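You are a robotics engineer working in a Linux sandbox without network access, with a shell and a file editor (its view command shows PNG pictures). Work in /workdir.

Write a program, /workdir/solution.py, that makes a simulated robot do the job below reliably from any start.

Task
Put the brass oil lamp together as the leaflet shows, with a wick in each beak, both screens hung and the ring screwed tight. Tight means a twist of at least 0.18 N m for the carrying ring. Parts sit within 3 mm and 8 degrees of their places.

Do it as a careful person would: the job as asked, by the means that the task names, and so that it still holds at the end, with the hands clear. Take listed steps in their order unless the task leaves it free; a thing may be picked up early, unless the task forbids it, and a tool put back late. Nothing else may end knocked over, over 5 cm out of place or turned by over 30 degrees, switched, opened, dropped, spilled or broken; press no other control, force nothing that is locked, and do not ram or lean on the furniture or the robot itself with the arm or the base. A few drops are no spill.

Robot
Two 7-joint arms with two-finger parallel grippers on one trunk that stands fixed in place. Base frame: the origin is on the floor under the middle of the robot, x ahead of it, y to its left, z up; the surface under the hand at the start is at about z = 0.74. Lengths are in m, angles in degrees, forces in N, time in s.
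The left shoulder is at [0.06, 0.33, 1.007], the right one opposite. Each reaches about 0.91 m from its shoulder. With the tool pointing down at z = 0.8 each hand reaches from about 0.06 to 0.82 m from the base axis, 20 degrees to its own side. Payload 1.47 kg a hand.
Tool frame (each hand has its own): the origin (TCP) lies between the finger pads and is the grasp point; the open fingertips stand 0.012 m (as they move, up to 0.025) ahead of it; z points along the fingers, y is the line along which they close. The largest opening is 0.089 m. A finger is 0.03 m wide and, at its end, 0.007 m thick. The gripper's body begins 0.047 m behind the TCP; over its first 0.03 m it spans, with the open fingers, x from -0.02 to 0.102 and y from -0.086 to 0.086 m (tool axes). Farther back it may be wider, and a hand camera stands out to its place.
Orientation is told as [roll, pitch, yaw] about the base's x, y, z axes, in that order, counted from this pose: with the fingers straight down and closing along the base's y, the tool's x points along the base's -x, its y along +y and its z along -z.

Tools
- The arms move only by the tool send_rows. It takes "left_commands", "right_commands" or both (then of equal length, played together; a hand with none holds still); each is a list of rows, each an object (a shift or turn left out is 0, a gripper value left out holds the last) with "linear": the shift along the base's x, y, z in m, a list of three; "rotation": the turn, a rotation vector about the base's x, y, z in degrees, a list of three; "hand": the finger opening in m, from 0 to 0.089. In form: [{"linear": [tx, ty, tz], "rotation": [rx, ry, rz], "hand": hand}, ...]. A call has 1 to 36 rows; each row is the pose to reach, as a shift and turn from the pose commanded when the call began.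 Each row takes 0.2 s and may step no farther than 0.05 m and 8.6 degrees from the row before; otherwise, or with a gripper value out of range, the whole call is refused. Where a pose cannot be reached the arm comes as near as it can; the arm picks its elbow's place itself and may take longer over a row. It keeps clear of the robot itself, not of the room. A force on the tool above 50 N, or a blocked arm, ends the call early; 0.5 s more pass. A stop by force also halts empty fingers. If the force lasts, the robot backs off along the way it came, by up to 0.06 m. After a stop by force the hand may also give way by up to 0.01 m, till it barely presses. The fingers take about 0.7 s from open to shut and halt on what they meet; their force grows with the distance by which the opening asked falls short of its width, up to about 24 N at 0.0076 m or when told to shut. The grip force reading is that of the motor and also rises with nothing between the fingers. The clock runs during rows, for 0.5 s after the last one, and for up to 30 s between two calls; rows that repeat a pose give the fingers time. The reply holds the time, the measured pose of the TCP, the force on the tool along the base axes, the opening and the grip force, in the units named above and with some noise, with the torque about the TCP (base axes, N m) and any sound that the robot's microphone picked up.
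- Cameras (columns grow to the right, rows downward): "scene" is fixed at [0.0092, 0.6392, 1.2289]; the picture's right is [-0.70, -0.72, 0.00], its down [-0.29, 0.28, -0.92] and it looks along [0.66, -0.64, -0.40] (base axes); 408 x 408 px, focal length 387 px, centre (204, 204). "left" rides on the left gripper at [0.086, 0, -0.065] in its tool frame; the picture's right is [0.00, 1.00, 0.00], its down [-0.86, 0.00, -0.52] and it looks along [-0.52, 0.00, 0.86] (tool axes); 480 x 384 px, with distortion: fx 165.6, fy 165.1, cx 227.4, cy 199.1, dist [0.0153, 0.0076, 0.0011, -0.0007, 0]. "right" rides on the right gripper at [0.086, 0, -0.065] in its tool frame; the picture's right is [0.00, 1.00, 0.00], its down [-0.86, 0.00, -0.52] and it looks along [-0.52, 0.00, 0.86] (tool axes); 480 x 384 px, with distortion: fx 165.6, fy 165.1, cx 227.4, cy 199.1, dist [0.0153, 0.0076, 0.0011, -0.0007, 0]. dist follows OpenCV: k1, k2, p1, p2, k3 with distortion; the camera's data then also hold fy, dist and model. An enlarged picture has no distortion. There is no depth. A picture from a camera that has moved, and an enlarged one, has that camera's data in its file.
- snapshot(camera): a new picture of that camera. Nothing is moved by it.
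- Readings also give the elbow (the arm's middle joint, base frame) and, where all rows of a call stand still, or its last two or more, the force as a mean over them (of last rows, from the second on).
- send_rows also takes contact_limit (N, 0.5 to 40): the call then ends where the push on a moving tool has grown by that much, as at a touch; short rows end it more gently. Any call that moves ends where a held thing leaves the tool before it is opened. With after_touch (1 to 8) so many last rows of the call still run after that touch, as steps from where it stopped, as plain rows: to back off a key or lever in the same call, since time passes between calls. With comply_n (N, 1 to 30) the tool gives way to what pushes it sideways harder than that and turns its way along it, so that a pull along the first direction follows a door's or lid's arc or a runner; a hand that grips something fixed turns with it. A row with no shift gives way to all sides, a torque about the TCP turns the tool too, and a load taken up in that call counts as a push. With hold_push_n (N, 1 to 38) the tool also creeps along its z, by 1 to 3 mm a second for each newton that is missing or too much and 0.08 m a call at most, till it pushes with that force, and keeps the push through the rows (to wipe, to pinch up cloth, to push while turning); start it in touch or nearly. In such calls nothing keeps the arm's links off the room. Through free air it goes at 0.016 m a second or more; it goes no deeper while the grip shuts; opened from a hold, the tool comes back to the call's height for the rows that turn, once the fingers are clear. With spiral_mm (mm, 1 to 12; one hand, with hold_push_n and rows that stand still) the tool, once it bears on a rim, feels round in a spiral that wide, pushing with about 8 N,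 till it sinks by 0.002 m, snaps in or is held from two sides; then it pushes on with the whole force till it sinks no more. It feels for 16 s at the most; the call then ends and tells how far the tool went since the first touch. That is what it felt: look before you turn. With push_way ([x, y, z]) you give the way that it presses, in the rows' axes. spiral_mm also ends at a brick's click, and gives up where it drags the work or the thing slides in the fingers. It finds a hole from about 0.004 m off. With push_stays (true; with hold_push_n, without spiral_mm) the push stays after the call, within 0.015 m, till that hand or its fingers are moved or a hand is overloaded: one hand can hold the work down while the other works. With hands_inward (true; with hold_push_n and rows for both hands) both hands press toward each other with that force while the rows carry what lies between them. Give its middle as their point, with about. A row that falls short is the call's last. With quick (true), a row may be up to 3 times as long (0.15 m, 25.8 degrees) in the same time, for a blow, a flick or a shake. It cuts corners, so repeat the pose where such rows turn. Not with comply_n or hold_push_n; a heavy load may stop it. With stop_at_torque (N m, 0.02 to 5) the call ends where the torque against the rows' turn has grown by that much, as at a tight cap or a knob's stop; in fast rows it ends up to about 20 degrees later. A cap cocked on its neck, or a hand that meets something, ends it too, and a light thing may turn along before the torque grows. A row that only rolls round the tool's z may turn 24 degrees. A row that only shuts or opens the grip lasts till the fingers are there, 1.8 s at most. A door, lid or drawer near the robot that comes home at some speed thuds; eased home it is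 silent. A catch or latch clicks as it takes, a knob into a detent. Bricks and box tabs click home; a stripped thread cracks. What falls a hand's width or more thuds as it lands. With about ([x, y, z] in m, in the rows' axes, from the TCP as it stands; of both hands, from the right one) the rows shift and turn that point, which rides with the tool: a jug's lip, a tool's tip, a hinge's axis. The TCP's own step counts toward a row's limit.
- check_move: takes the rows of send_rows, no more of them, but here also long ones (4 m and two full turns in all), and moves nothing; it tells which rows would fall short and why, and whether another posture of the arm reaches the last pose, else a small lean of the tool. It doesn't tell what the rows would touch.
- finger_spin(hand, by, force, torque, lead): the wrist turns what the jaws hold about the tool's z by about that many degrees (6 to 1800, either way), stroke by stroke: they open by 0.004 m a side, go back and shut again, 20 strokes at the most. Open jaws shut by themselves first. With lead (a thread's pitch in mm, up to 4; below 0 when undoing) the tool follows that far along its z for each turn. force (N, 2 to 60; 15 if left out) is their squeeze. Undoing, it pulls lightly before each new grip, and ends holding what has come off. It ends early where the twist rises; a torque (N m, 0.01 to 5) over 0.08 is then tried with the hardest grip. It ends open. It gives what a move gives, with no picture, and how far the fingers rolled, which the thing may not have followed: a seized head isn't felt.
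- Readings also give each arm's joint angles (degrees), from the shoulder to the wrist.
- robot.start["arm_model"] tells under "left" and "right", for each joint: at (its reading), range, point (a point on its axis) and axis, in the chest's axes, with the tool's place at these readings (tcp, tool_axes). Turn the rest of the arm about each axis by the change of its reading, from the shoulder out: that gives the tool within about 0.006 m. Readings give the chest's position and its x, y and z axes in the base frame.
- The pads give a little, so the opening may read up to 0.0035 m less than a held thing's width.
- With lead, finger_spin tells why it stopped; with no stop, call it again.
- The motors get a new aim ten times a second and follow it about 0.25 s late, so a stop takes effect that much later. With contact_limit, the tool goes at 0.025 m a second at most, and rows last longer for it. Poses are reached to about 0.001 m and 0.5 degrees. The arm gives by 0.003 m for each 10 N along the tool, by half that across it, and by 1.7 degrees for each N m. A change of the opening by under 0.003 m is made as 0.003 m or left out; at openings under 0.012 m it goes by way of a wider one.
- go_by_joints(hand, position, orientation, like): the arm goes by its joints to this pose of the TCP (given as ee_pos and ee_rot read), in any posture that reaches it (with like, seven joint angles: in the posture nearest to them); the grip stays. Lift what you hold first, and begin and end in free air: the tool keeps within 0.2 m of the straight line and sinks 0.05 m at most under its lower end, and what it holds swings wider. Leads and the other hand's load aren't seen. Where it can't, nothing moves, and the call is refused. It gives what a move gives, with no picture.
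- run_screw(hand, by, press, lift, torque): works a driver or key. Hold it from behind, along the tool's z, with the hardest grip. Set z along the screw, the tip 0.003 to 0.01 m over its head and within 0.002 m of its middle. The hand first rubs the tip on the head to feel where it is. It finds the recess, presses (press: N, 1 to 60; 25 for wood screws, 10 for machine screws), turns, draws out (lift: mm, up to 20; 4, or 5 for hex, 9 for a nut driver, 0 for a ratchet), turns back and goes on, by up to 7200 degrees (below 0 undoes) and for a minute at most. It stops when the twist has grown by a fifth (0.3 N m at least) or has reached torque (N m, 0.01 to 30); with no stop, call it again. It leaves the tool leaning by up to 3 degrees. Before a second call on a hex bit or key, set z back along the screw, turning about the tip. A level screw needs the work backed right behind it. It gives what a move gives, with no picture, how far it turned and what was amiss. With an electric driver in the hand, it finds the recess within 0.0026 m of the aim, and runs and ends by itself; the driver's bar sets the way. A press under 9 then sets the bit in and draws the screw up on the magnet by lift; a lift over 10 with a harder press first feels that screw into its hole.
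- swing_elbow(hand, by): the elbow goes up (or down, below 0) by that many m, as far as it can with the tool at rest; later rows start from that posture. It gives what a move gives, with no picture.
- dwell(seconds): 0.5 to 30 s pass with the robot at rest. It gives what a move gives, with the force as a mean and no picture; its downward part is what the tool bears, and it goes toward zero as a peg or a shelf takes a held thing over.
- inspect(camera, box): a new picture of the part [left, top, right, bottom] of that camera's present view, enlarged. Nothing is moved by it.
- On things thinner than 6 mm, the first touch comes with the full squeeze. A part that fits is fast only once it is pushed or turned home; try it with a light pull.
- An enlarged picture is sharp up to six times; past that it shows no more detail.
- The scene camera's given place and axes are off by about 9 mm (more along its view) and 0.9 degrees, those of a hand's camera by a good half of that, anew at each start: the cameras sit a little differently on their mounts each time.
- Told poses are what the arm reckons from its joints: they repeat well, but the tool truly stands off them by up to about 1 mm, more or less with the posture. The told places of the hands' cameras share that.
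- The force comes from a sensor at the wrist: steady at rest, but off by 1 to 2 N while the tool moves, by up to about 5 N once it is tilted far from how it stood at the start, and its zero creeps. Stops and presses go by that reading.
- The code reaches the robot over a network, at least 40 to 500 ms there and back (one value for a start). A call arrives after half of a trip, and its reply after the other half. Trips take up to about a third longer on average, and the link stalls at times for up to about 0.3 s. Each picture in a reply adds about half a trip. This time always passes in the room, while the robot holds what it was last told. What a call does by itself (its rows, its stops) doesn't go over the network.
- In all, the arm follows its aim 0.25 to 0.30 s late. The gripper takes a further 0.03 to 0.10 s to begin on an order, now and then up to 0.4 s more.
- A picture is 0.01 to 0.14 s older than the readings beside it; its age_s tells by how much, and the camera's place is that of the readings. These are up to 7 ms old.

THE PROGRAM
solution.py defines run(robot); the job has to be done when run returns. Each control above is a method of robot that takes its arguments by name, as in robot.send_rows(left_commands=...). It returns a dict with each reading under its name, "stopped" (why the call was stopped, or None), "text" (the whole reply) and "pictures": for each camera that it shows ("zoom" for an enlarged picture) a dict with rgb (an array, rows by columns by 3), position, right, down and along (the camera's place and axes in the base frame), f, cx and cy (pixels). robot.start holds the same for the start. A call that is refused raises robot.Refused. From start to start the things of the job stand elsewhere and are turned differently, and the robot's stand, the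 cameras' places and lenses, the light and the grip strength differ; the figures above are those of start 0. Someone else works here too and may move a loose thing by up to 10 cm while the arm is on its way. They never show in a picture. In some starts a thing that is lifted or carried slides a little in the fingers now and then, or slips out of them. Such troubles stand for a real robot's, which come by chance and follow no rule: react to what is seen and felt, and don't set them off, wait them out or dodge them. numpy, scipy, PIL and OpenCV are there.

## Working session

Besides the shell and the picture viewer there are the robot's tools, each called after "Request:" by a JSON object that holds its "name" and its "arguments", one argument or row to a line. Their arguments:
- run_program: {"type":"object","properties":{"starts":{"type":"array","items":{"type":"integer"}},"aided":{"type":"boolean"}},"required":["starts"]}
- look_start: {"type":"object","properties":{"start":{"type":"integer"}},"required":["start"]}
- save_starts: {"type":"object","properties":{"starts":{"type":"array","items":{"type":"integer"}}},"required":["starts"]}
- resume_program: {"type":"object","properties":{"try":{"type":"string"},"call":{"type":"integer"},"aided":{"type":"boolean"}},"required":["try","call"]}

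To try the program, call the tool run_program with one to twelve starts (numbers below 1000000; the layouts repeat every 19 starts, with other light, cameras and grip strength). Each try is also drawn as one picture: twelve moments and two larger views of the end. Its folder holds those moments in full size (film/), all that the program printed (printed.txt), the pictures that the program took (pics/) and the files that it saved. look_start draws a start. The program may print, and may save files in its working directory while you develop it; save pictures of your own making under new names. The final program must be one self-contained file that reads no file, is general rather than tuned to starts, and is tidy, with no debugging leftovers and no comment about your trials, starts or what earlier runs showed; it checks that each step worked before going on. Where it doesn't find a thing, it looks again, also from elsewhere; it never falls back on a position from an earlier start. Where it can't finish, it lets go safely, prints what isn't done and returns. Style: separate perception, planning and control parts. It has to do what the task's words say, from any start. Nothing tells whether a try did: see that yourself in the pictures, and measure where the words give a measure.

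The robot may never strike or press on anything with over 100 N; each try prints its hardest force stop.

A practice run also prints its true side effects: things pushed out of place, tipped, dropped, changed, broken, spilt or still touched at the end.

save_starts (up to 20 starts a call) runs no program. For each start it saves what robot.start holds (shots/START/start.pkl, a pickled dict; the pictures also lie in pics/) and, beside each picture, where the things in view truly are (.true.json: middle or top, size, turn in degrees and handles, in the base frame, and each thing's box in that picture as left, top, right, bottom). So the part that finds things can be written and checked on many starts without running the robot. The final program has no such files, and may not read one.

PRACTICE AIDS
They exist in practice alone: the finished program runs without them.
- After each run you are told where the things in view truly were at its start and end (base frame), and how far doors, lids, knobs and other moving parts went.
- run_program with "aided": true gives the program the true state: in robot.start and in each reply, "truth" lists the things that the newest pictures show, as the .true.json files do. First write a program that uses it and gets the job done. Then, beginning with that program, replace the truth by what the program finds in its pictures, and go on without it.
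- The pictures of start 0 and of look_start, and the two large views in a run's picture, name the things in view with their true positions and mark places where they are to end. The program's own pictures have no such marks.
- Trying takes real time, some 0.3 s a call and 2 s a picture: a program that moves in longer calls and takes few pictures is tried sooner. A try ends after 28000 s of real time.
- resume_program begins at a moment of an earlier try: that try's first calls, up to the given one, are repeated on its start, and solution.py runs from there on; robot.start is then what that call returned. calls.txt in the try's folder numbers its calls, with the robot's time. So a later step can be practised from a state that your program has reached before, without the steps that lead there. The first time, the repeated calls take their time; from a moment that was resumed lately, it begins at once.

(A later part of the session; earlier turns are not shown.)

Request:
{"name": "run_program", "arguments": {
  "starts": [70,74,76,77,78,79,81,82,83,84,92,94],
  "aided": true
}}

```text
start 70: the program ran to its end; ended at 261 s after 105 calls; force stops 0; side effects: none; picture: runs/033_start70/film.png
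truly, at the start (base frame, m): lamp foot middle [0.728, -0.033, 0.844], turned 2.0 degrees; lamp baluster middle [0.46, 0.252, 0.759], turned 131.0 degrees; drip dish middle [0.581, 0.141, 0.75], turned -20.0 degrees; brass bead middle [0.419, 0.026, 0.75], turned 141.0 degrees; oil font middle [0.562, 0.368, 0.755], turned -115.0 degrees; wick holder middle [0.699, -0.162, 0.757], turned 161.0 degrees; wick holder middle [0.489, -0.008, 0.757], turned 73.0 degrees; wick holder middle [0.526, -0.101, 0.757], turned 39.0 degrees; wick holder middle [0.476, -0.157, 0.757], turned -149.0 degrees; domed cover middle [0.432, 0.168, 0.753], turned 20.0 degrees; screen arm middle [0.461, -0.497, 0.751], turned 172.0 degrees; lamp screen middle [0.542, -0.033, 0.746], turned -51.0 degrees; lamp screen middle [0.703, -0.447, 0.758], turned -61.0 degrees; carrying ring middle [0.735, -0.229, 0.748], turned 72.0 degrees; wick stand middle [0.422, -0.3, 0.753], turned -90.0 degrees; screen rest middle [0.637, -0.25, 0.772], turned -90.0 degrees
truly, at the end (base frame, m): lamp foot middle [0.439, 0.127, 0.845], turned 20.0 degrees; lamp baluster middle [0.46, 0.252, 0.759], turned 131.0 degrees; drip dish middle [0.642, 0.201, 0.75], turned -124.0 degrees; brass bead middle [0.419, 0.026, 0.75], turned 141.0 degrees; oil font middle [0.562, 0.368, 0.755], turned -115.0 degrees; wick holder middle [0.699, -0.162, 0.757], turned 161.0 degrees; wick holder middle [0.489, -0.008, 0.757], turned 73.0 degrees; wick holder middle [0.526, -0.101, 0.757], turned 39.0 degrees; wick holder middle [0.476, -0.157, 0.757], turned -149.0 degrees; domed cover middle [0.433, -0.069, 0.753], turned -11.0 degrees; screen arm middle [0.461, -0.497, 0.751], turned 172.0 degrees; lamp screen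 middle [0.542, -0.033, 0.746], turned -51.0 degrees; lamp screen middle [0.703, -0.447, 0.758], turned -61.0 degrees; carrying ring middle [0.735, -0.229, 0.748], turned 72.0 degrees; wick stand middle [0.422, -0.3, 0.753], turned -90.0 degrees
Trying again: the foot slipped out of the fingers.
Trying again: the left arm has no free way.
Trying again: the left arm has no free way.
Trying again: the left arm has no free way.
Trying again: the left arm has no free way.
Trying again: the left arm has no free way.
Trying again: the left arm has no free way.
Trying again: the left arm has no free way.
Trying again: the left arm has no free way.
Giving up: the left arm has no free way.
Not done: drip dish not mounted, oil font not mounted, cover not mounted, screen arm not mounted, screen not mounted, screen not mounted, baluster not mounted, carrying ring not mounted, bead not mounted, wick holder not mounted, wick holder not mounted, wick holder not mounted, wick holder not mounted, ring not tight.

start 74: the program ran to its end; ended at 925 s after 459 calls; force stops 0; side effects: none; picture: runs/033_start74/film.png
truly, at the start (base frame, m): lamp foot middle [0.705, -0.173, 0.844], turned -59.0 degrees; lamp baluster middle [0.415, 0.179, 0.759], turned 129.0 degrees; drip dish middle [0.633, 0.062, 0.75], turned -10.0 degrees; brass bead middle [0.502, 0.275, 0.75], turned -178.0 degrees; oil font middle [0.465, 0.057, 0.755], turned -64.0 degrees; wick holder middle [0.437, -0.35, 0.759], turned -23.0 degrees; wick holder middle [0.502, -0.491, 0.757], turned 179.0 degrees; wick holder middle [0.368, -0.108, 0.757], turned -59.0 degrees; wick holder middle [0.461, -0.146, 0.757], turned -38.0 degrees; domed cover middle [0.578, 0.212, 0.753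], turned 122.0 degrees; screen arm middle [0.668, -0.598, 0.751], turned -19.0 degrees; lamp screen middle [0.723, -0.417, 0.758], turned 71.0 degrees; lamp screen middle [0.626, -0.489, 0.746], turned 31.0 degrees; carrying ring middle [0.519, -0.274, 0.748], turned 129.0 degrees; wick stand middle [0.418, -0.365, 0.753], turned -82.0 degrees; screen rest middle [0.637, -0.35, 0.772], turned -90.0 degrees
truly, at the end (base frame, m): lamp foot middle [0.484, -0.003, 0.844], turned -51.0 degrees; lamp baluster middle [0.484, -0.004, 0.799], turned 47.0 degrees; drip dish middle [0.484, -0.004, 0.828], turned 165.0 degrees; brass bead middle [0.484, -0.004, 0.848], turned -23.0 degrees; oil font middle [0.484, -0.004, 0.873], turned -53.0 degrees; wick holder middle [0.437, -0.35, 0.759], turned -23.0 degrees; wick holder middle [0.523, 0.026, 0.893], turned -129.0 degrees; wick holder middle [0.454, 0.036, 0.893], turned -36.0 degrees; wick holder middle [0.444, -0.034, 0.893], turned -31.0 degrees; domed cover middle [0.578, 0.212, 0.753], turned 122.0 degrees; screen arm middle [0.668, -0.598, 0.751], turned -19.0 degrees; lamp screen middle [0.723, -0.417, 0.758], turned 71.0 degrees; lamp screen middle [0.626, -0.489, 0.746], turned 31.0 degrees; carrying ring middle [0.519, -0.274, 0.748], turned 129.0 degrees; wick stand middle [0.418, -0.365, 0.753], turned -82.0 degrees
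Trying again: the foot has not got to the site.
Trying again: no hand can get the wick holder to its seat.
Trying again: no hand can get the wick holder to its seat.
Trying again: no hand can get the wick holder to its seat.
Trying again: no hand can get the wick holder to its seat.
Trying again: no hand can get the wick holder to its seat.
Trying again: no hand can get the wick holder to its seat.
Trying again: no hand can get the wick holder to its seat.
Trying again: no hand can get the wick holder to its seat.
Giving up: no hand can get the wick holder to its seat.
Not done: cover not mounted, screen arm not mounted, screen not mounted, screen not mounted, carrying ring not mounted, wick holder not mounted, ring not tight.

start 76: the program ran to its end; ended at 1613 s after 716 calls; force stops 0; side effects: none; picture: runs/033_start76/film.png
truly, at the start (base frame, m): lamp foot middle [0.744, -0.048, 0.844], turned -88.0 degrees; lamp baluster middle [0.87, 0.082, 0.759], turned 124.0 degrees; drip dish middle [0.667, 0.102, 0.75], turned -98.0 degrees; brass bead middle [0.64, -0.112, 0.75], turned 13.0 degrees; oil font middle [0.484, 0.035, 0.755], turned 56.0 degrees; wick holder middle [0.618, -0.514, 0.757], turned -165.0 degrees; wick holder middle [0.728, -0.139, 0.757], turned -88.0 degrees; wick holder middle [0.444, -0.466, 0.747], turned 17.0 degrees; wick holder middle [0.761, -0.381, 0.757], turned -130.0 degrees; domed cover middle [0.618, 0.414, 0.753], turned -74.0 degrees; screen arm middle [0.661, -0.472, 0.751], turned 175.0 degrees; lamp screen middle [0.555, -0.11, 0.746], turned 170.0 degrees; lamp screen middle [0.541, -0.205, 0.746], turned 154.0 degrees; carrying ring middle [0.601, -0.318, 0.748], turned 21.0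 degrees; wick stand middle [0.46, -0.34, 0.753], turned -99.0 degrees; screen rest middle [0.687, -0.3, 0.772], turned -90.0 degrees
truly, at the end (base frame, m): lamp foot middle [0.486, 0.001, 0.844], turned -91.0 degrees; lamp baluster middle [0.486, 0.001, 0.799], turned -165.0 degrees; drip dish middle [0.486, 0.001, 0.828], turned -42.0 degrees; brass bead middle [0.486, 0.001, 0.848], turned -165.0 degrees; oil font middle [0.486, 0.001, 0.873], turned 113.0 degrees; wick holder middle [0.618, -0.514, 0.757], turned -165.0 degrees; wick holder middle [0.728, -0.139, 0.757], turned -88.0 degrees; wick holder middle [0.444, -0.466, 0.747], turned 17.0 degrees; wick holder middle [0.761, -0.381, 0.757], turned -130.0 degrees; domed cover middle [0.618, 0.414, 0.753], turned -74.0 degrees; screen arm middle [0.661, -0.472, 0.751], turned 175.0 degrees; lamp screen middle [0.555, -0.11, 0.746], turned 170.0 degrees; lamp screen middle [0.541, -0.205, 0.746], turned 154.0 degrees; carrying ring middle [0.601, -0.318, 0.748], turned 21.0 degrees; wick stand middle [0.46, -0.34, 0.753], turned -99.0 degrees
Trying again: the foot has not got to the site.
Trying again: the oil font slipped out of the fingers.
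Trying again: no oil font is to be seen.
Trying again: no oil font is to be seen.
Trying again: no oil font is to be seen.
Trying again: no oil font is to be seen.
Trying again: no oil font is to be seen.
Trying again: no oil font is to be seen.
Trying again: no oil font is to be seen.
Giving up: no oil font is to be seen.
Not done: oil font not mounted, cover not mounted, screen arm not mounted, screen not mounted, screen not mounted, carrying ring not mounted, wick holder not mounted, wick holder not mounted, wick holder not mounted, wick holder not mounted, ring not tight.

start 77: the program ran to its end; ended at 795 s after 427 calls; force stops 0; side effects: none; picture: runs/033_start77/film.png
truly, at the start (base frame, m): lamp foot middle [0.65, -0.189, 0.844], turned -1.0 degrees; lamp baluster middle [0.516, 0.337, 0.759], turned 121.0 degrees; drip dish middle [0.621, 0.05, 0.75], turned -101.0 degrees; brass bead middle [0.446, 0.053, 0.75], turned 145.0 degrees; oil font middle [0.398, 0.169, 0.755], turned 93.0 degrees; wick holder middle [0.494, -0.036, 0.757], turned -113.0 degrees; wick holder middle [0.394, -0.286, 0.747], turned -128.0 degrees; wick holder middle [0.536, -0.586, 0.757], turned -89.0 degrees; wick holder middle [0.364, -0.258, 0.757], turned 177.0 degrees; domed cover middle [0.684, 0.181, 0.753], turned 94.0 degrees; screen arm middle [0.465, -0.184, 0.751], turned 98.0 degrees; lamp screen middle [0.676, -0.059, 0.746], turned 133.0 degrees; lamp screen middle [0.443, -0.27, 0.746], turned 113.0 degrees; carrying ring middle [0.593, -0.539, 0.748], turned -72.0 degrees; screen rest middle [0.557, -0.384, 0.772], turned -105.0 degrees; wick stand middle [0.372, -0.4, 0.753], turned -90.0 degrees
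truly, at the end (base frame, m): lamp foot middle [0.369, -0.106, 0.844], turned 9.0 degrees; lamp baluster middle [0.37, -0.106, 0.799], turned 119.0 degrees; drip dish middle [0.37, -0.107, 0.828], turned 15.0 degrees; brass bead middle [0.369, -0.106, 0.848], turned 21.0 degrees; oil font middle [0.369, -0.107, 0.873], turned 36.0 degrees; wick holder middle [0.398, -0.147, 0.893], turned -130.0 degrees; wick holder middle [0.409, -0.078, 0.893], turned -68.0 degrees; wick holder middle [0.328, -0.135, 0.893], turned -22.0 degrees; wick holder middle [0.34, -0.066, 0.893], turned 166.0 degrees; domed cover middle [0.37, -0.107, 0.901], turned 49.0 degrees; screen arm middle [0.369, -0.106, 0.925], turned 125.0 degrees; lamp screen middle [0.324, -0.042, 0.916], turned 125.0 degrees; lamp screen middle [0.414, -0.17, 0.916], turned -55.0 degrees; carrying ring middle [0.369, -0.106, 0.965], turned -114.0 degrees; wick stand middle [0.372, -0.4, 0.753], turned -90.0 degrees; screen rest middle [0.557, -0.384, 0.772], turned -105.0 degrees
The lamp is put together.

start 78: the program ran to its end; ended at 953 s after 456 calls; force stops 0; side effects: none; picture: runs/033_start78/film.png
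truly, at the start (base frame, m): lamp foot middle [0.719, -0.074, 0.844], turned 151.0 degrees; lamp baluster middle [0.415, 0.134, 0.759], turned -92.0 degrees; drip dish middle [0.528, 0.037, 0.75], turned -13.0 degrees; brass bead middle [0.473, 0.254, 0.75], turned 94.0 degrees; oil font middle [0.568, 0.389, 0.755], turned -175.0 degrees; wick holder middle [0.621, -0.468, 0.757], turned 162.0 degrees; wick holder middle [0.589, -0.146, 0.757], turned -14.0 degrees; wick holder middle [0.472, -0.162, 0.757], turned 150.0 degrees; wick holder middle [0.367, -0.19, 0.757], turned -112.0 degrees; domed cover middle [0.744, 0.127, 0.753], turned -52.0 degrees; screen arm middle [0.544, -0.396, 0.751], turned 85.0 degrees; lamp screen middle [0.699, -0.38, 0.746], turned 168.0 degrees; lamp screen middle [0.392, -0.067, 0.746], turned -109.0 degrees; carrying ring middle [0.554, -0.248, 0.748], turned -169.0 degrees; wick stand middle [0.422, -0.3, 0.753], turned -90.0 degrees; screen rest middle [0.637, -0.25, 0.772], turned -90.0 degrees
truly, at the end (base frame, m): lamp foot middle [0.51, 0.001, 0.844], turned 150.0 degrees; lamp baluster middle [0.51, 0.001, 0.799], turned -32.0 degrees; drip dish middle [0.51, 0.001, 0.828], turned 104.0 degrees; brass bead middle [0.51, 0.0, 0.848], turned 11.0 degrees; oil font middle [0.51, 0.0, 0.873], turned 124.0 degrees; wick holder middle [0.552, 0.028, 0.893], turned -147.0 degrees; wick holder middle [0.469, -0.028, 0.893], turned 11.0 degrees; wick holder middle [0.482, 0.041, 0.893], turned 164.0 degrees; wick holder middle [0.538, -0.041, 0.893], turned -101.0 degrees; domed cover middle [0.509, 0.001, 0.901], turned -77.0 degrees; screen arm middle [0.51, 0.001, 0.925], turned -55.0 degrees; lamp screen middle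 [0.465, 0.064, 0.916], turned 125.0 degrees; lamp screen middle [0.555, -0.063, 0.916], turned -55.0 degrees; carrying ring middle [0.51, 0.001, 0.965], turned -100.0 degrees; wick stand middle [0.422, -0.3, 0.753], turned -90.0 degrees
Trying again: the foot has not got to the site.
The lamp is put together.

start 79: the program ran to its end; ended at 859 s after 454 calls; force stops 0; side effects: none; picture: runs/033_start79/film.png
truly, at the start (base frame, m): lamp foot middle [0.676, -0.155, 0.844], turned -150.0 degrees; lamp baluster middle [0.368, 0.152, 0.759], turned -70.0 degrees; drip dish middle [0.537, 0.085, 0.75], turned -7.0 degrees; brass bead middle [0.436, 0.178, 0.75], turned -104.0 degrees; oil font middle [0.543, 0.296, 0.755], turned 56.0 degrees; wick holder middle [0.422, -0.558, 0.757], turned 164.0 degrees; wick holder middle [0.564, -0.569, 0.757], turned 17.0 degrees; wick holder middle [0.439, -0.248, 0.757], turned -2.0 degrees; wick holder middle [0.499, -0.495, 0.757], turned 59.0 degrees; domed cover middle [0.811, 0.121, 0.753], turned 39.0 degrees; screen arm middle [0.439, -0.191, 0.751], turned -4.0 degrees; lamp screen middle [0.494, -0.237, 0.746], turned -50.0 degrees; lamp screen middle [0.73, -0.381, 0.758], turned 85.0 degrees; carrying ring middle [0.573, -0.497, 0.748], turned -137.0 degrees; wick stand middle [0.422, -0.4, 0.753], turned -90.0 degrees; screen rest middle [0.637, -0.35, 0.772], turned -90.0 degrees
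truly, at the end (base frame, m): lamp foot middle [0.421, -0.027, 0.844], turned -142.0 degrees; lamp baluster middle [0.421, -0.028, 0.799], turned -136.0 degrees; drip dish middle [0.42, -0.027, 0.828], turned 77.0 degrees; brass bead middle [0.421, -0.028, 0.848], turned -89.0 degrees; oil font middle [0.421, -0.028, 0.873], turned 40.0 degrees; wick holder middle [0.453, -0.066, 0.893], turned 158.0 degrees; wick holder middle [0.46, 0.004, 0.893], turned 90.0 degrees; wick holder middle [0.39, 0.011, 0.893], turned 98.0 degrees; wick holder middle [0.383, -0.059, 0.893], turned 115.0 degrees; domed cover middle [0.421, -0.028, 0.901], turned -17.0 degrees; screen arm middle [0.421, -0.027, 0.925], turned -51.0 degrees; lamp screen middle [0.372, 0.033, 0.916], turned 129.0 degrees; lamp screen middle [0.471, -0.088, 0.916], turned -51.0 degrees; carrying ring middle [0.421, -0.027, 0.965], turned -112.0 degrees; wick stand middle [0.422, -0.4, 0.753], turned -90.0 degrees
Trying again: the oil font is not where it was.
The lamp is put together.

start 81: the program ran to its end; ended at 1290 s after 569 calls; force stops 0; side effects: none; picture: runs/033_start81/film.png
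truly, at the start (base frame, m): lamp foot middle [0.502, 0.062, 0.844], turned -177.0 degrees; lamp baluster middle [0.389, 0.017, 0.759], turned 150.0 degrees; drip dish middle [0.347, 0.248, 0.75], turned 25.0 degrees; brass bead middle [0.227, 0.198, 0.75], turned 157.0 degrees; oil font middle [0.339, 0.437, 0.755], turned -112.0 degrees; wick holder middle [0.41, -0.169, 0.757], turned -102.0 degrees; wick holder middle [0.21, 0.111, 0.757], turned 107.0 degrees; wick holder middle [0.339, -0.063, 0.757], turned 28.0 degrees; wick holder middle [0.212, -0.258, 0.757], turned 77.0 degrees; domed cover middle [0.626, 0.225, 0.753], turned 94.0 degrees; screen arm middle [0.371, -0.224, 0.751], turned -90.0 degrees; lamp screen middle [0.461, -0.295, 0.746], turned 93.0 degrees; lamp screen middle [0.42, -0.392, 0.746], turned -67.0 degrees; carrying ring middle [0.35, -0.348, 0.748], turned -179.0 degrees; screen rest middle [0.487, -0.15, 0.772], turned -90.0 degrees; wick stand middle [0.272, -0.2, 0.753], turned -90.0 degrees
truly, at the end (base frame, m): lamp foot middle [0.494, 0.016, 0.844], turned 176.0 degrees; lamp baluster middle [0.495, 0.016, 0.799], turned 36.0 degrees; drip dish middle [0.495, 0.017, 0.828], turned 155.0 degrees; brass bead middle [0.495, 0.017, 0.848], turned 109.0 degrees; oil font middle [0.494, 0.016, 0.873], turned -150.0 degrees; wick holder middle [0.47, 0.059, 0.893], turned -99.0 degrees; wick holder middle [0.538, 0.04, 0.893], turned 62.0 degrees; wick holder middle [0.519, -0.028, 0.893], turned 42.0 degrees; wick holder middle [0.451, -0.009, 0.893], turned -30.0 degrees; domed cover middle [0.495, 0.016, 0.901], turned 59.0 degrees; screen arm middle [0.495, 0.016, 0.925], turned -60.0 degrees; lamp screen middle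 [0.455, 0.084, 0.916], turned 120.0 degrees; lamp screen middle [0.533, -0.051, 0.916], turned -60.0 degrees; carrying ring middle [0.494, 0.016, 0.965], turned -30.0 degrees; wick stand middle [0.272, -0.2, 0.753], turned -90.0 degrees
Trying again: the baluster slipped out of the fingers.
Trying again: the screen slipped out of the fingers.
Trying again: the screen slipped out of the fingers.
The lamp is put together.

start 82: the program ran to its end; ended at 1245 s after 587 calls; force stops 0; side effects: none; picture: runs/033_start82/film.png
truly, at the start (base frame, m): lamp foot middle [0.566, -0.114, 0.844], turned 144.0 degrees; lamp baluster middle [0.597, 0.03, 0.759], turned 35.0 degrees; drip dish middle [0.756, -0.015, 0.75], turned -171.0 degrees; brass bead middle [0.435, 0.003, 0.75], turned 138.0 degrees; oil font middle [0.416, 0.215, 0.755], turned 113.0 degrees; wick holder middle [0.498, -0.587, 0.757], turned 179.0 degrees; wick holder middle [0.546, -0.493, 0.757], turned -54.0 degrees; wick holder middle [0.38, -0.561, 0.757], turned -38.0 degrees; wick holder middle [0.515, -0.241, 0.757], turned 145.0 degrees; domed cover middle [0.629, 0.152, 0.753], turned 59.0 degrees; screen arm middle [0.41, -0.13, 0.751], turned 64.0 degrees; lamp screen middle [0.417, -0.282, 0.748], turned -45.0 degrees; lamp screen middle [0.576, -0.252, 0.746], turned 86.0 degrees; carrying ring middle [0.393, -0.257, 0.748], turned -102.0 degrees; wick stand middle [0.372, -0.401, 0.753], turned -90.0 degrees; screen rest middle [0.587, -0.35, 0.772], turned -90.0 degrees
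truly, at the end (base frame, m): lamp foot middle [0.377, -0.094, 0.844], turned 152.0 degrees; lamp baluster middle [0.377, -0.094, 0.799], turned -55.0 degrees; drip dish middle [0.376, -0.094, 0.828], turned -106.0 degrees; brass bead middle [0.376, -0.094, 0.848], turned 118.0 degrees; oil font middle [0.376, -0.093, 0.873], turned 36.0 degrees; wick holder middle [0.336, -0.123, 0.893], turned -121.0 degrees; wick holder middle [0.416, -0.064, 0.893], turned 9.0 degrees; wick holder middle [0.406, -0.133, 0.893], turned -50.0 degrees; wick holder middle [0.347, -0.053, 0.893], turned -114.0 degrees; domed cover middle [0.376, -0.094, 0.901], turned 16.0 degrees; screen arm middle [0.376, -0.093, 0.925], turned 127.0 degrees; lamp screen middle [0.423, -0.156, 0.916], turned -53.0 degrees; lamp screen middle [0.33, -0.031, 0.916], turned 127.0 degrees; carrying ring middle [0.393, -0.257, 0.748], turned -102.0 degrees; wick stand middle [0.373, -0.401, 0.753], turned -90.0 degrees
Trying again: the foot has not got to the site.
Trying again: the left arm has no free way.
Trying again: the left arm has no free way.
Trying again: the left arm has no free way.
Trying again: the left arm has no free way.
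Trying again: the left arm has no free way.
Trying again: the left arm has no free way.
Trying again: the left arm has no free way.
Trying again: the left arm has no free way.
Giving up: the left arm has no free way.
Not done: carrying ring not mounted, ring not tight.

start 83: the program ran to its end; ended at 948 s after 536 calls; force stops 0; side effects: none; picture: runs/033_start83/film.png
truly, at the start (base frame, m): lamp foot middle [0.657, 0.02, 0.844], turned -83.0 degrees; lamp baluster middle [0.441, 0.202, 0.759], turned 80.0 degrees; drip dish middle [0.62, 0.214, 0.75], turned -86.0 degrees; brass bead middle [0.403, 0.044, 0.75], turned 55.0 degrees; oil font middle [0.467, 0.372, 0.755], turned -74.0 degrees; wick holder middle [0.371, -0.255, 0.757], turned 144.0 degrees; wick holder middle [0.66, -0.416, 0.757], turned -177.0 degrees; wick holder middle [0.544, -0.418, 0.757], turned 76.0 degrees; wick holder middle [0.357, -0.349, 0.757], turned 37.0 degrees; domed cover middle [0.768, 0.344, 0.753], turned 62.0 degrees; screen arm middle [0.605, -0.323, 0.751], turned -7.0 degrees; lamp screen middle [0.535, -0.156, 0.746], turned 40.0 degrees; lamp screen middle [0.383, -0.095, 0.746], turned 0.0 degrees; carrying ring middle [0.598, -0.4, 0.748], turned -15.0 degrees; wick stand middle [0.422, -0.25, 0.753], turned -90.0 degrees; screen rest middle [0.637, -0.2, 0.772], turned -90.0 degrees
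truly, at the end (base frame, m): lamp foot middle [0.497, 0.013, 0.844], turned -86.0 degrees; lamp baluster middle [0.497, 0.014, 0.799], turned 16.0 degrees; drip dish middle [0.496, 0.013, 0.828], turned 10.0 degrees; brass bead middle [0.497, 0.013, 0.848], turned -2.0 degrees; oil font middle [0.497, 0.013, 0.873], turned -54.0 degrees; wick holder middle [0.526, -0.027, 0.893], turned 108.0 degrees; wick holder middle [0.537, 0.042, 0.893], turned -129.0 degrees; wick holder middle [0.457, -0.017, 0.893], turned 117.0 degrees; wick holder middle [0.468, 0.053, 0.893], turned 156.0 degrees; domed cover middle [0.497, 0.013, 0.901], turned 28.0 degrees; screen arm middle [0.497, 0.013, 0.925], turned 125.0 degrees; lamp screen middle [0.542, -0.05, 0.916], turned -55.0 degrees; lamp screen middle [0.452, 0.077, 0.916], turned 125.0 degrees; carrying ring middle [0.497, 0.013, 0.965], turned -93.0 degrees; wick stand middle [0.422, -0.25, 0.753], turned -90.0 degrees
Trying again: the foot has not got to the site.
Trying again: the foot has not got to the site.
Trying again: the drip dish is not where it was.
The lamp is put together.

start 84: the program ran to its end; ended at 875 s after 472 calls; force stops 0; side effects: none; picture: runs/033_start84/film.png
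truly, at the start (base frame, m): lamp foot middle [0.637, -0.1, 0.844], turned -90.0 degrees; lamp baluster middle [0.763, -0.157, 0.759], turned -129.0 degrees; drip dish middle [0.777, 0.072, 0.75], turned 46.0 degrees; brass bead middle [0.449, -0.067, 0.75], turned -90.0 degrees; oil font middle [0.578, 0.306, 0.755], turned -2.0 degrees; wick holder middle [0.598, -0.271, 0.757], turned -88.0 degrees; wick holder middle [0.652, -0.524, 0.757], turned 151.0 degrees; wick holder middle [0.748, -0.216, 0.757], turned 140.0 degrees; wick holder middle [0.611, -0.407, 0.757], turned -42.0 degrees; domed cover middle [0.708, 0.214, 0.753], turned -132.0 degrees; screen arm middle [0.49, -0.165, 0.751], turned -143.0 degrees; lamp screen middle [0.746, -0.401, 0.746], turned 59.0 degrees; lamp screen middle [0.645, -0.199, 0.746], turned 0.0 degrees; carrying ring middle [0.592, -0.346, 0.748], turned 23.0 degrees; wick stand middle [0.472, -0.35, 0.753], turned -90.0 degrees; screen rest middle [0.687, -0.3, 0.772], turned -90.0 degrees
truly, at the end (base frame, m): lamp foot middle [0.504, 0.04, 0.844], turned -85.0 degrees; lamp baluster middle [0.504, 0.041, 0.799], turned 61.0 degrees; drip dish middle [0.503, 0.04, 0.828], turned -43.0 degrees; brass bead middle [0.503, 0.041, 0.848], turned 34.0 degrees; oil font middle [0.504, 0.041, 0.873], turned 41.0 degrees; wick holder middle [0.542, 0.073, 0.893], turned -54.0 degrees; wick holder middle [0.537, 0.003, 0.893], turned 129.0 degrees; wick holder middle [0.466, 0.008, 0.893], turned 175.0 degrees; wick holder middle [0.472, 0.078, 0.893], turned 75.0 degrees; domed cover middle [0.504, 0.04, 0.901], turned -162.0 degrees; screen arm middle [0.504, 0.04, 0.925], turned 130.0 degrees; lamp screen middle [0.555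, -0.019, 0.916], turned -50.0 degrees; lamp screen middle [0.453, 0.099, 0.916], turned 130.0 degrees; carrying ring middle [0.504, 0.04, 0.965], turned -87.0 degrees; wick stand middle [0.472, -0.35, 0.753], turned -90.0 degrees
Trying again: the foot has not got to the site.
Trying again: the foot has not got to the site.
The lamp is put together.

start 92: the program ran to its end; ended at 1044 s after 518 calls; force stops 0; side effects: none; picture: runs/033_start92/film.png
truly, at the start (base frame, m): lamp foot middle [0.625, -0.173, 0.844], turned -7.0 degrees; lamp baluster middle [0.581, -0.041, 0.759], turned -155.0 degrees; drip dish middle [0.677, 0.111, 0.75], turned -8.0 degrees; brass bead middle [0.486, -0.067, 0.75], turned -43.0 degrees; oil font middle [0.512, 0.234, 0.755], turned -118.0 degrees; wick holder middle [0.468, -0.389, 0.757], turned -60.0 degrees; wick holder middle [0.461, -0.354, 0.757], turned 95.0 degrees; wick holder middle [0.656, -0.516, 0.757], turned 4.0 degrees; wick holder middle [0.402, -0.46, 0.757], turned 5.0 degrees; domed cover middle [0.802, 0.209, 0.753], turned 95.0 degrees; screen arm middle [0.765, -0.324, 0.751], turned -91.0 degrees; lamp screen middle [0.722, -0.272, 0.758], turned 175.0 degrees; lamp screen middle [0.711, -0.071, 0.758], turned -99.0 degrees; carrying ring middle [0.536, -0.5, 0.748], turned -177.0 degrees; wick stand middle [0.422, -0.35, 0.753], turned -90.0 degrees
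truly, at the end (base frame, m): lamp foot middle [0.422, -0.045, 0.844], turned 14.0 degrees; lamp baluster middle [0.422, -0.045, 0.799], turned 151.0 degrees; drip dish middle [0.422, -0.045, 0.828], turned 163.0 degrees; brass bead middle [0.422, -0.046, 0.848], turned -29.0 degrees; oil font middle [0.421, -0.046, 0.873], turned -142.0 degrees; wick holder middle [0.39, -0.006, 0.893], turned 141.0 degrees; wick holder middle [0.461, -0.015, 0.893], turned 130.0 degrees; wick holder middle [0.382, -0.076, 0.893], turned 54.0 degrees; wick holder middle [0.451, -0.085, 0.893], turned 70.0 degrees; domed cover middle [0.422, -0.045, 0.901], turned 56.0 degrees; screen arm middle [0.422, -0.045, 0.925], turned 127.0 degrees; lamp screen middle [0.375, 0.017, 0.916], turned 127.0 degrees; lamp screen middle [0.469, -0.108, 0.916], turned -53.0 degrees; carrying ring middle [0.422, -0.045, 0.965], turned -107.0 degrees; wick stand middle [0.422, -0.35, 0.753], turned -90.0 degrees
Trying again: the foot has not got to the site.
Trying again: the foot has not got to the site.
The lamp is put together.

start 94: the program ran to its end; ended at 1028 s after 497 calls; force stops 0; side effects: none; picture: runs/033_start94/film.png
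truly, at the start (base frame, m): lamp foot middle [0.609, -0.153, 0.844], turned -95.0 degrees; lamp baluster middle [0.496, -0.207, 0.759], turned -89.0 degrees; drip dish middle [0.514, 0.059, 0.75], turned -70.0 degrees; brass bead middle [0.481, -0.13, 0.75], turned -40.0 degrees; oil font middle [0.52, 0.304, 0.755], turned 51.0 degrees; wick holder middle [0.541, -0.522, 0.757], turned -167.0 degrees; wick holder middle [0.699, -0.392, 0.757], turned 23.0 degrees; wick holder middle [0.418, -0.193, 0.757], turned 53.0 degrees; wick holder middle [0.45, -0.227, 0.757], turned 166.0 degrees; domed cover middle [0.797, 0.075, 0.753], turned 162.0 degrees; screen arm middle [0.515, -0.338, 0.751], turned 81.0 degrees; lamp screen middle [0.605, -0.587, 0.746], turned -4.0 degrees; lamp screen middle [0.58, -0.313, 0.747], turned 138.0 degrees; carrying ring middle [0.477, -0.592, 0.748], turned -31.0 degrees; wick stand middle [0.422, -0.4, 0.753], turned -90.0 degrees; screen rest middle [0.629, -0.324, 0.772], turned -88.0 degrees
truly, at the end (base frame, m): lamp foot middle [0.485, -0.007, 0.844], turned -96.0 degrees; lamp baluster middle [0.485, -0.007, 0.799], turned -14.0 degrees; drip dish middle [0.485, -0.007, 0.828], turned 29.0 degrees; brass bead middle [0.485, -0.008, 0.848], turned 99.0 degrees; oil font middle [0.484, -0.007, 0.873], turned 37.0 degrees; wick holder middle [0.524, 0.023, 0.893], turned -99.0 degrees; wick holder middle [0.445, -0.038, 0.893], turned 68.0 degrees; wick holder middle [0.514, -0.047, 0.893], turned 70.0 degrees; wick holder middle [0.454, 0.032, 0.893], turned -169.0 degrees; domed cover middle [0.485, -0.008, 0.901], turned 108.0 degrees; screen arm middle [0.485, -0.007, 0.925], turned -53.0 degrees; lamp screen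 middle [0.533, -0.07, 0.916], turned -53.0 degrees; lamp screen middle [0.438, 0.054, 0.916], turned 130.0 degrees; carrying ring middle [0.485, -0.008, 0.965], turned -94.0 degrees; wick stand middle [0.422, -0.4, 0.753], turned -90.0 degrees
The lamp is put together.
```

```bash
cd /workdir; for r in 70 74 76 77 78 79 81 82 83 84 92 94; do echo "== $r"; awk '/^SHIFT_FOOT/{f=1} /^(TAKE_STOCK|MOUNT_NEXT)/{f=0} f' runs/033_start$r/log.txt | grep -v "joints\|zoom\|MISHAP in make" | awk '/^PICK/{print; c=0; next} /n=1 /{c++} c>=2 || /MISHAP/' | cut -c1-210; done | head -120
```

```text
== 70
PICK <left grip [2] cost 0.2 at [728.7 -22.9 814.3] z[-0.  -0.9 -0.5]> 
  92 t207 l rows n=1 P[ 310.4  380.6 1110.2] F[-0.3  0.3 -0.2] T[-5. -4.  0.] g22.7 
CONFIRM foot True d[ 0.1  1.9 -0. ] r[0.  0.  1.7]
  95 t216 l rows n=13 contact_limit=4 P[727.7   6.2 841.9] F[-1.1 -0.2 -0.7] T[-7. -7. 14.] g22.7 
CONFIRM foot True d[-0.2 -0.  -0. ] r[ 0.  -0.  -1.5]
  97 t220 l rows n=12 contact_limit=4 P[728.8 -21.8 814.1] F[-1.  -0.2 -0.6] T[-7. -6. 13.] g22.7 
  98 t221 l rows n=1 P[728.3 -21.9 814. ] F[-2.1 -0.2 -0.3] T[-3. -4.  9.] g6.7 
  99 t229 l rows n=36 contact_limit=14 P[606.9  53.  812.9] F[ 1.7 -1.3 -1.7] T[11. -8. 17.] g6.7 
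  100 t237 l rows n=36 contact_limit=14 P[482.6 128.5 815. ] F[ 0.  -0.7 -2.6] T[14. -7. 15.] g6.7 
  102 t242 l rows n=1 P[431.8 160.2 816.9] F[-0.6 -0.1 -0.3] T[-4. -5.  9.] g14.9 
  102 t242 l rows n=15 contact_limit=14 P[431.8 160.2 816.9] F[-0.6 -0.1 -0.3] T[-4. -5.  9.] g14.9 
MISHAP in shift_foot the foot slipped out of the fingers
== 74
PICK <right grip [1] cost 0.2 at [ 699.9 -165.8  816.9] z[ 0.3 -0.6 -0.7]> 
  53 t127 r rows n=1 P[ 310.1 -379.9 1109.9] F[-0.2  0.4 -0.1] T[-5. -3. -1.] g22.8 
CONFIRM foot True d[-0.2 -0.2 -0. ] r[ 0.   0.  -2.1]
  57 t137 r rows n=12 contact_limit=4 P[ 690.7 -146.8  850.1] F[ 0.5 -1.2 -0.2] T[13.  5.  3.] g22.8 
CONFIRM foot True d[-0.2  0.3 -0. ] r[-0.   0.  -1.4]
  59 t141 r rows n=12 contact_limit=4 P[ 700.3 -166.1  816.2] F[ 0.7 -1.5 -0.1] T[15.  7.  2.] g22.8 
  60 t142 r rows n=1 P[ 700.3 -165.6  816. ] F[ 2.2 -1.6 -0.1] T[12.  2.  3.] g6.8 
  61 t150 r rows n=36 contact_limit=14 P[589.5 -77.1 814.7] F[ 0.4 -1.5 -5.4] T[36. 13.  3.] g6.8 
  62 t158 r rows n=36 contact_limit=14 P[478.9  12.7 817.1] F[ 0.7 -1.2 -5.4] T[35. 17. -1.] g6.8 
  63 t160 r rows n=2 contact_limit=14 P[472.9  17.5 816.7] F[ 0.1 -1.3 -5.6] T[31. 12.  4.] g6.8 
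  64 t161 r rows n=1 P[473.   18.5 817.5] F[ 0.4 -1.1 -0.1] T[10.  4.  2.] g22.4 
  65 t163 r rows n=6 P[450.   58.8 891.4] F[ 0.3 -1.3 -0.3] T[12.  3.  3.] g22.4 
CONFIRM foot True d[  6.1 -13.5  -0. ] r[-0.   0.  -2.3]
MISHAP in shift_foot the foot has not got to the site
== 76
PICK <right grip [1] cost 0.1 at [738.2 -40.6 816.9] z[ 0.5 -0.5 -0.7]> 
  52 t123 r rows n=1 P[ 309.5 -379.5 1110.1] F[0.1 0.1 0.5] T[-3.  2.  0.] g22.9 
CONFIRM foot True d[-0.3 -0.4 -0. ] r[ 0.  -0.  -0.7]
  56 t135 r rows n=11 contact_limit=4 P[723.5 -26.3 849.5] F[-0.5 -0.3  0. ] T[ 3. -4.  5.] g22.9 
CONFIRM foot True d[-0.3 -0.1 -0. ] r[ 0.  -0.  -2.7]
  58 t139 r rows n=13 contact_limit=4 P[737.6 -41.2 816.4] F[-0.3 -0.3 -0.1] T[ 3. -3.  4.] g22.9 
  59 t141 r rows n=1 P[738.4 -40.8 817. ] F[ 1.1 -0.1  0. ] T[ 4. -3.  8.] g6.8 
  60 t149 r rows n=36 contact_limit=14 P[597.6 -13.  812.9] F[ 0.5 -1.1 -4.1] T[15.  4.  5.] g6.8 
  61 t156 r rows n=33 contact_limit=14 P[470.8  18.5 822.1] F[ -0.4  -0.3 -11.2] T[21. 14.  5.] g6.8 
  62 t158 r rows n=1 P[471.2  18.5 823.1] F[-0.3 -0.3  0. ] T[ 4. -2.  5.] g22.3 
  63 t160 r rows n=6 P[438.1  50.2 894.4] F[-0.3 -0.5 -0.1] T[ 4. -3.  6.] g22.3 
CONFIRM foot True d[ 8.8 -9.5 -0. ] r[ 0.  -0.  -0.4]
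MISHAP in shift_foot the foot has not got to the site
== 77
PICK <right grip [1] cost 0.1 at [ 651.7 -196.7  816.9] z[-0.2  0.7 -0.7]> 
  53 t106 r rows n=1 P[ 310.2 -380.  1109.8] F[ 0.1  0.1 -0.2] T[0. 0. 0.] g22.9 
CONFIRM foot True d[-0.1  0.9 -0. ] r[-0.   0.   2.7]
  56 t112 r rows n=12 contact_limit=4 P[ 659.7 -214.2  849.5] F[ 0.4  0.  -0.3] T[2. 4. 4.] g22.9 
CONFIRM foot True d[ 0.2 -0.6 -0. ] r[-0.   0.   2.5]
  58 t116 r rows n=13 contact_limit=4 P[ 652.3 -197.5  817.3] F[ 0.2  0.  -0.4] T[2. 3. 2.] g22.9 
  59 t117 r rows n=1 P[ 653.  -197.3  817.4] F[ 2.8  0.5 -0.2] T[-4.  0.  0.] g6.7 
  60 t125 r rows n=36 contact_limit=14 P[ 515.8 -153.7  815.2] F[ 0.2  0.  -5.8] T[0. 2. 2.] g6.7 
  61 t132 r rows n=36 contact_limit=14 P[ 381.1 -112.9  818.2] F[ 0.2 -0.1 -5.5] T[-2.  0.  1.] g6.7 
  62 t134 r rows n=3 contact_limit=14 P[ 370.  -109.7  818.7] F[ 0.2  0.1 -5.5] T[-3.  2.  2.] g6.7 
  63 t135 r rows n=1 P[ 370.1 -110.   819.1] F[ 0.3  0.  -0.2] T[1. 3. 2.] g23.2 
  64 t137 r rows n=6 P[ 384.5 -153.7  892.9] F[ 0.2  0.1 -0.5] T[2. 4. 2.] g23.2 
CONFIRM foot True d[ 2.  -5.7 -0. ] r[-0.   0.  -2.5]
== 78
PICK <right grip [1] cost 0.2 at [713.1 -68.2 816.9] z[ 0.5 -0.5 -0.7]> 
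  57 t130 r rows n=1 P[714.2 -68.9 817.2] F[-0.9 -0.2 -0.3] T[-7. -4.  2.] g6.7 
  58 t138 r rows n=36 contact_limit=14 P[581.7 -18.1 814.5] F[-0.3  0.3 -5.9] T[10. 10.  0.] g6.7 
  59 t143 r rows n=23 contact_limit=14 P[496.7  15.8 818.5] F[ 0.   0.1 -5.7] T[12. 13. -1.] g6.7 
  60 t145 r rows n=1 P[495.9  16.7 818.9] F[-0.2  0.4 -0.6] T[-8. -5. -1.] g22.5 
  61 t147 r rows n=6 P[464.2  50.  893.6] F[-0.3  0.2 -0.7] T[-8. -7.  1.] g22.5 
CONFIRM foot True d[ 8.8 -9.2  0. ] r[-0.  -0.   0.4]
MISHAP in shift_foot the foot has not got to the site
== 79
PICK <right grip [1] cost 0.1 at [ 673.4 -147.2  816.9] z[ 0.2 -0.7 -0.7]> 
  44 t86 r rows n=1 P[ 673.1 -147.   817.3] F[0.7 0.9 0.4] T[-1.  2. -4.] g6.9 
  45 t94 r rows n=36 contact_limit=14 P[545.  -81.3 814.8] F[ 0.2  0.4 -4.8] T[17.  9. -3.] g6.9 
  46 t102 r rows n=36 contact_limit=14 P[419.5 -13.  818.6] F[ 0.   0.5 -4.9] T[15.  7. -2.] g6.9 
  47 t103 r rows n=1 contact_limit=14 P[414.8 -12.8 818.7] F[ 0.5 -0.1 -4.8] T[20. 12. -4.] g6.9 
  48 t104 r rows n=1 P[414.8 -12.3 818.9] F[0.1 0.6 0.5] T[-1.  4. -4.] g22.5 
  49 t106 r rows n=6 P[403.2  32.9 892.6] F[0.2 0.4 0.4] T[ 0.  2. -5.] g22.5 
CONFIRM foot True d[ 3.  -6.9 -0. ] r[ 0.   0.  -0.1]
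== 81
PICK <left grip [1] cost 0.1 at [509.8  64.8 816.9] z[-0.6 -0.3 -0.7]> 
  40 t96 l rows n=1 P[509.7  64.1 816.7] F[-1.3  1.8  0.3] T[0. 0. 0.] g6.7 
  41 t100 l rows n=14 contact_limit=14 P[497.6  12.2 814.7] F[-0.4 -0.1 -5.6] T[ 2. -8.  1.] g6.7 
  42 t102 l rows n=1 P[497.8  11.7 813.6] F[-0.3 -0.1 -0.2] T[-1. -2.  1.] g22.3 
  43 t104 l rows n=6 P[539.7  32.  888.9] F[-0.5 -0.2 -0.1] T[ 2. -5.  0.] g22.3 
CONFIRM foot True d[ 2.3 -0.1 -0. ] r[-0.  -0.   3.2]
== 82
PICK <right grip [1] cost 0.1 at [ 572.4 -120.5  816.9] z[-0.5  0.5 -0.7]> 
  54 t126 r rows n=1 P[ 310.3 -379.9 1110. ] F[-0.2 -0.2  0.2] T[ 2. -2.  2.] g22.8 
CONFIRM foot True d[ 0.4 -1.5 -0. ] r[ 0. -0. -1.]
  57 t134 r rows n=12 contact_limit=4 P[ 587.  -137.   849.8] F[-0.4 -0.3  0. ] T[-5. -6. -7.] g22.8 
CONFIRM foot True d[-0.3  0.2  0. ] r[ 0. -0.  2.]
  59 t138 r rows n=12 contact_limit=4 P[ 572.5 -122.7  816.2] F[-0.3 -0.2  0.1] T[-7. -4. -4.] g22.8 
  60 t139 r rows n=1 P[ 573.  -122.1  816.5] F[1.6 1.7 0.2] T[ -7. -10. -10.] g6.7 
  61 t141 r rows n=36 contact_limit=14 P[ 565.  -122.   815.5] F[-7.7 -1.8  2.4] T[-9.  0. -2.] g6.7 STOP stopped in row 4 (right hand): the force on the tool changed by as much as was asked; the commanded pose
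  62 t143 r rows n=1 P[ 564.9 -122.1  815.5] F[-0.3 -0.2 -0.1] T[-5. -3. -5.] g22.8 
  63 t145 r rows n=6 P[ 600.  -154.9  888.1] F[-0.4 -0.2 -0.2] T[-4. -4. -5.] g22.8 
CONFIRM foot True d[ 1.1 -0.9 -0. ] r[ 0.  -0.   0.1]
MISHAP in shift_foot the foot has not got to the site
SHIFT_FOOT 
PICK <right grip [1] cost 0.1 at [ 565.  -121.3  816.9] z[-0.5  0.5 -0.7]> 
  100 t211 r rows n=1 P[ 565.3 -122.6  816.7] F[0.5 0.4 0.1] T[-7. -5. -9.] g6.7 
  101 t219 r rows n=36 contact_limit=14 P[ 424.1 -101.8  815.7] F[ 0.  -0.2 -5.3] T[-8. -2. -2.] g6.7 
  102 t222 r rows n=11 contact_limit=14 P[379.1 -96.1 816.9] F[-0.2  0.  -5. ] T[-12.  -7.  -3.] g6.7 
  103 t224 r rows n=1 P[379.6 -95.8 817.4] F[-0.2  0.1  0.1] T[-10.  -3.  -1.] g23.3 
  104 t226 r rows n=6 P[ 413.3 -128.5  891.2] F[-0.2  0.2  0.3] T[-12.  -5.  -1.] g23.3 
CONFIRM foot True d[ 4.8 -4.2 -0. ] r[-0.  -0.  -0.6]
== 83
PICK <right grip [1] cost 0.1 at [659.6  12.9 816.9] z[-0.2  0.7 -0.7]> 
  40 t77 r rows n=1 P[660.3   9.5 817.2] F[1.7 1.4 0.6] T[-15.  -1.  10.] g6.8 
  41 t80 r rows n=36 contact_limit=14 P[624.    5.2 816.2] F[-4.8 -3.5  2.4] T[-17.   9.  15.] g6.8 STOP stopped in row 11 (right hand): the force on the tool changed by as much as was asked; the commanded pose
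  42 t82 r rows n=1 P[623.9   5.2 816.1] F[0.7 0.9 0.4] T[-12.   5.   9.] g22.4 
  43 t84 r rows n=6 P[640.7 -35.7 889. ] F[0.3 0.9 0. ] T[-10.   4.   6.] g22.4 
CONFIRM foot True d[ 0.2  0.  -0. ] r[-0.   0.   1.5]
MISHAP in shift_foot the foot has not got to the site
SHIFT_FOOT 
PICK <left grip [1] cost 0.1 at [624.7  23.9 816.9] z[-0.3 -0.6 -0.7]> 
  79 t138 l rows n=1 P[624.5  24.8 817.3] F[ 1.9 -1.9  0.6] T[ 5.  3. -7.] g6.8 
  80 t142 l rows n=32 contact_limit=14 P[554.3  23.1 815.2] F[-3.6  1.6  0.4] T[  8.   9. -11.] g6.8 STOP stopped in row 20 (left hand): the force on the tool changed by as much as was asked; the commanded pose
  81 t144 l rows n=1 P[554.3  23.1 815.2] F[ 0.4 -0.5  0.1] T[ 6.  4. -9.] g22.8 
  82 t146 l rows n=6 P[578.8  61.8 889.4] F[ 0.2 -0.5 -0.2] T[ 3.  2. -7.] g22.8 
CONFIRM foot True d[ 0.1  1.8 -0. ] r[ 0.  -0.   2.9]
MISHAP in shift_foot the foot has not got to the site
SHIFT_FOOT 
PICK <left grip [1] cost 0.1 at [556.9  23.6 816.9] z[-0.5 -0.5 -0.7]> 
```

```bash
cd /workdir; n=$(grep -n "oil font slipped" runs/033_start76/log.txt | head -1 | cut -d: -f1); sed -n "$((n-22)),$((n+70))p" runs/033_start76/log.txt | grep -v "zoom" | awk '!/joints/ || c++<6' | cut -c1-230; echo ======; n=$(grep -n "no free way" runs/033_start82/log.txt | head -1 | cut -d: -f1); sed -n "$((n-14)),$((n+3))p" runs/033_start82/log.txt | cut -c1-200;  grep -n "MISHAP" runs/033_start82/log.txt | head -12
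```

```text
  170 t417 l rows n=1 P[485.9  -4.3 868.9] F[ 0.   0.4 -0.4] T[-1.  0.  2.] g41.8 
  171 t420 l rows n=11 P[ 485.7   -4.8 1004.9] F[ 0.1  0.5 -0.9] T[3. 0. 1.] g41.8 
LAMP#34 | foot [ 0.9 -1.1] 
SEATED bead None d[ 0.1 -0.1 -0.6] r[-0.1 -0.   0. ] s1.00/5
MOUNT_NEXT oil font
PICK <left grip [0] cost 0.0 at [507.4 231.5 784. ] z[ 0. -0. -1.]> 
  174 t426 l joints  P[507.5 232.  869.5] F[ 0.2 -0.1 -0.5] T[2. 3. 0.] g41.8 
  175 t427 l rows n=1 P[507.5 231.5 869.2] F[ 0.1 -0.1 -0.6] T[3. 3. 0.] g69.1 
CONFIRM oil font True d[ 0.4 -0.2  0. ] r[ 0.  0. -0.]
  177 t430 l rows n=11 contact_limit=4 P[507.4 231.1 822.4] F[ 0.3  0.4 -0.5] T[-7.  5.  1.] g69.1 
CONFIRM oil font True d[ 0.  -0.2  0. ] r[0. 0. 0.]
  179 t434 l rows n=12 contact_limit=4 P[508.1 231.4 783.7] F[ 0.   0.  -0.2] T[1. 1. 0.] g69.1 
  180 t436 l rows n=1 P[508.1 230.9 784.1] F[ 0.2 -0.3  0. ] T[-2.  3.  1.] g52.1 
  181 t439 l rows n=9 P[507.9 231.4 868.9] F[-0.2  0.2 -2.7] T[-3. -1.  1.] g52.1 
PUT_ON <left grip [] cost 0.7 at [487.5  -0.1 904. ] z[-0.  0. -1.]> 
  182 t441 l joints  P[ 515.6   74.9 1019.6] F[ 0.   0.3 -2.8] T[-5.  1.  1.] g52.1 
  184 t444 l rows n=1 P[ 488.     0.1 1021.5] F[-0.3  0.  -0.1] T[ 1. -4.  0.] g61.1 
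  184 t444 l joints  P[ 488.     0.1 1021.5] F[-0.3  0.  -0.1] T[ 1. -4.  0.] g61.1 
MISHAP in put_on the oil font slipped out of the fingers
MISHAP in mount_next the oil font slipped out of the fingers
TAKE_STOCK 
  185 t448 l joints  P[ 492.6  159.  1062.2] F[-0.5  0.2 -0.4] T[-1. -5.  1.] g61.1 
  186 t450 l rows n=1 P[ 492.6  159.  1061.9] F[-0.2  0.2 -0.3] T[-2. -2.  1.] g88.7 
  189 t453 l joints  P[ 562.9  138.2 1023.5] F[-0.3  0.8 -0.9] T[-11.  -4.   2.] g88.7 
  190 t455 l joints  P[ 619.8  105.1 1075.1] F[ 0.1  0.  -0.3] T[0. 2. 0.] g88.7 
======
  367 t817 r rows n=2 P[ 440.5 -170.5  943.1] F[-0.2  0.  -0.2] T[-15.  -4.  -5.] g64.1 
  368 t823 r rows n=34 contact_limit=4.5 P[ 441.3 -170.3  915.3] F[ 0.  -0.2  2.2] T[-11.  -2.  -6.] g64.1 STOP stopped in row 27 (right hand): the force on the tool changed by as much as was asked; t
  369 t825 r rows n=3 P[ 439.9 -171.1  919.3] F[ 0.3 -0.5 -0.1] T[-16.  -4.  -4.] g64.1 
  370 t826 r rows n=1 P[ 439.9 -171.1  919.3] F[0.  0.  0.2] T[-15.  -2.  -4.] g79.9 
  371 t828 r rows n=6 P[ 466.7 -183.1  983.7] F[-0.5 -0.2  0.2] T[-15.  -4.  -9.] g79.9 
  372 t828 r zoom [194, 93, 394, 253] 
  373 t828 l zoom [189, 236, 269, 300] 
LAMP#82 | foot [-0.1  0.1] | font -0.0 | arm -0.1 
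SEATED screen True d[0.6 0.  0.3] r[-0.8  0.5  0.1] s0.93/133
MOUNT_NEXT carrying ring
PICK <left grip [5] cost 0.6 at [ 387.4 -256.7  769. ] z[ 0.3 -0.1 -0.9]> 
  374 t837 r joints  P[ 309.8 -380.6 1110.6] F[-0.2  0.   0.4] T[ 0. -1.  2.] g79.9 
  375 t839 r rows n=1 P[ 310.1 -380.4 1110.6] F[-0.2 -0.1  0.1] T[ 3. -1.  2.] g88.8 
  376 t840 l rows n=1 P[ 310.1  380.  1110.1] F[ 0.1 -0.6  0.2] T[11.  5. -1.] g56.9 
MISHAP in pick the left arm has no free way
MISHAP in mount_next the left arm has no free way
TAKE_STOCK 
  377 t848 l joints  P[ 401.6  106.6 1062.6] F[ 0.7 -0.6  0.1] T[10. 12.  1.] g56.9 
78:MISHAP in shift_foot the foot has not got to the site
79:MISHAP in make_room the foot has not got to the site
511:MISHAP in pick the left arm has no free way
512:MISHAP in mount_next the left arm has no free way
547:MISHAP in pick the left arm has no free way
548:MISHAP in mount_next the left arm has no free way
583:MISHAP in pick the left arm has no free way
584:MISHAP in mount_next the left arm has no free way
619:MISHAP in pick the left arm has no free way
620:MISHAP in mount_next the left arm has no free way
655:MISHAP in pick the left arm has no free way
656:MISHAP in mount_next the left arm has no free way
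```

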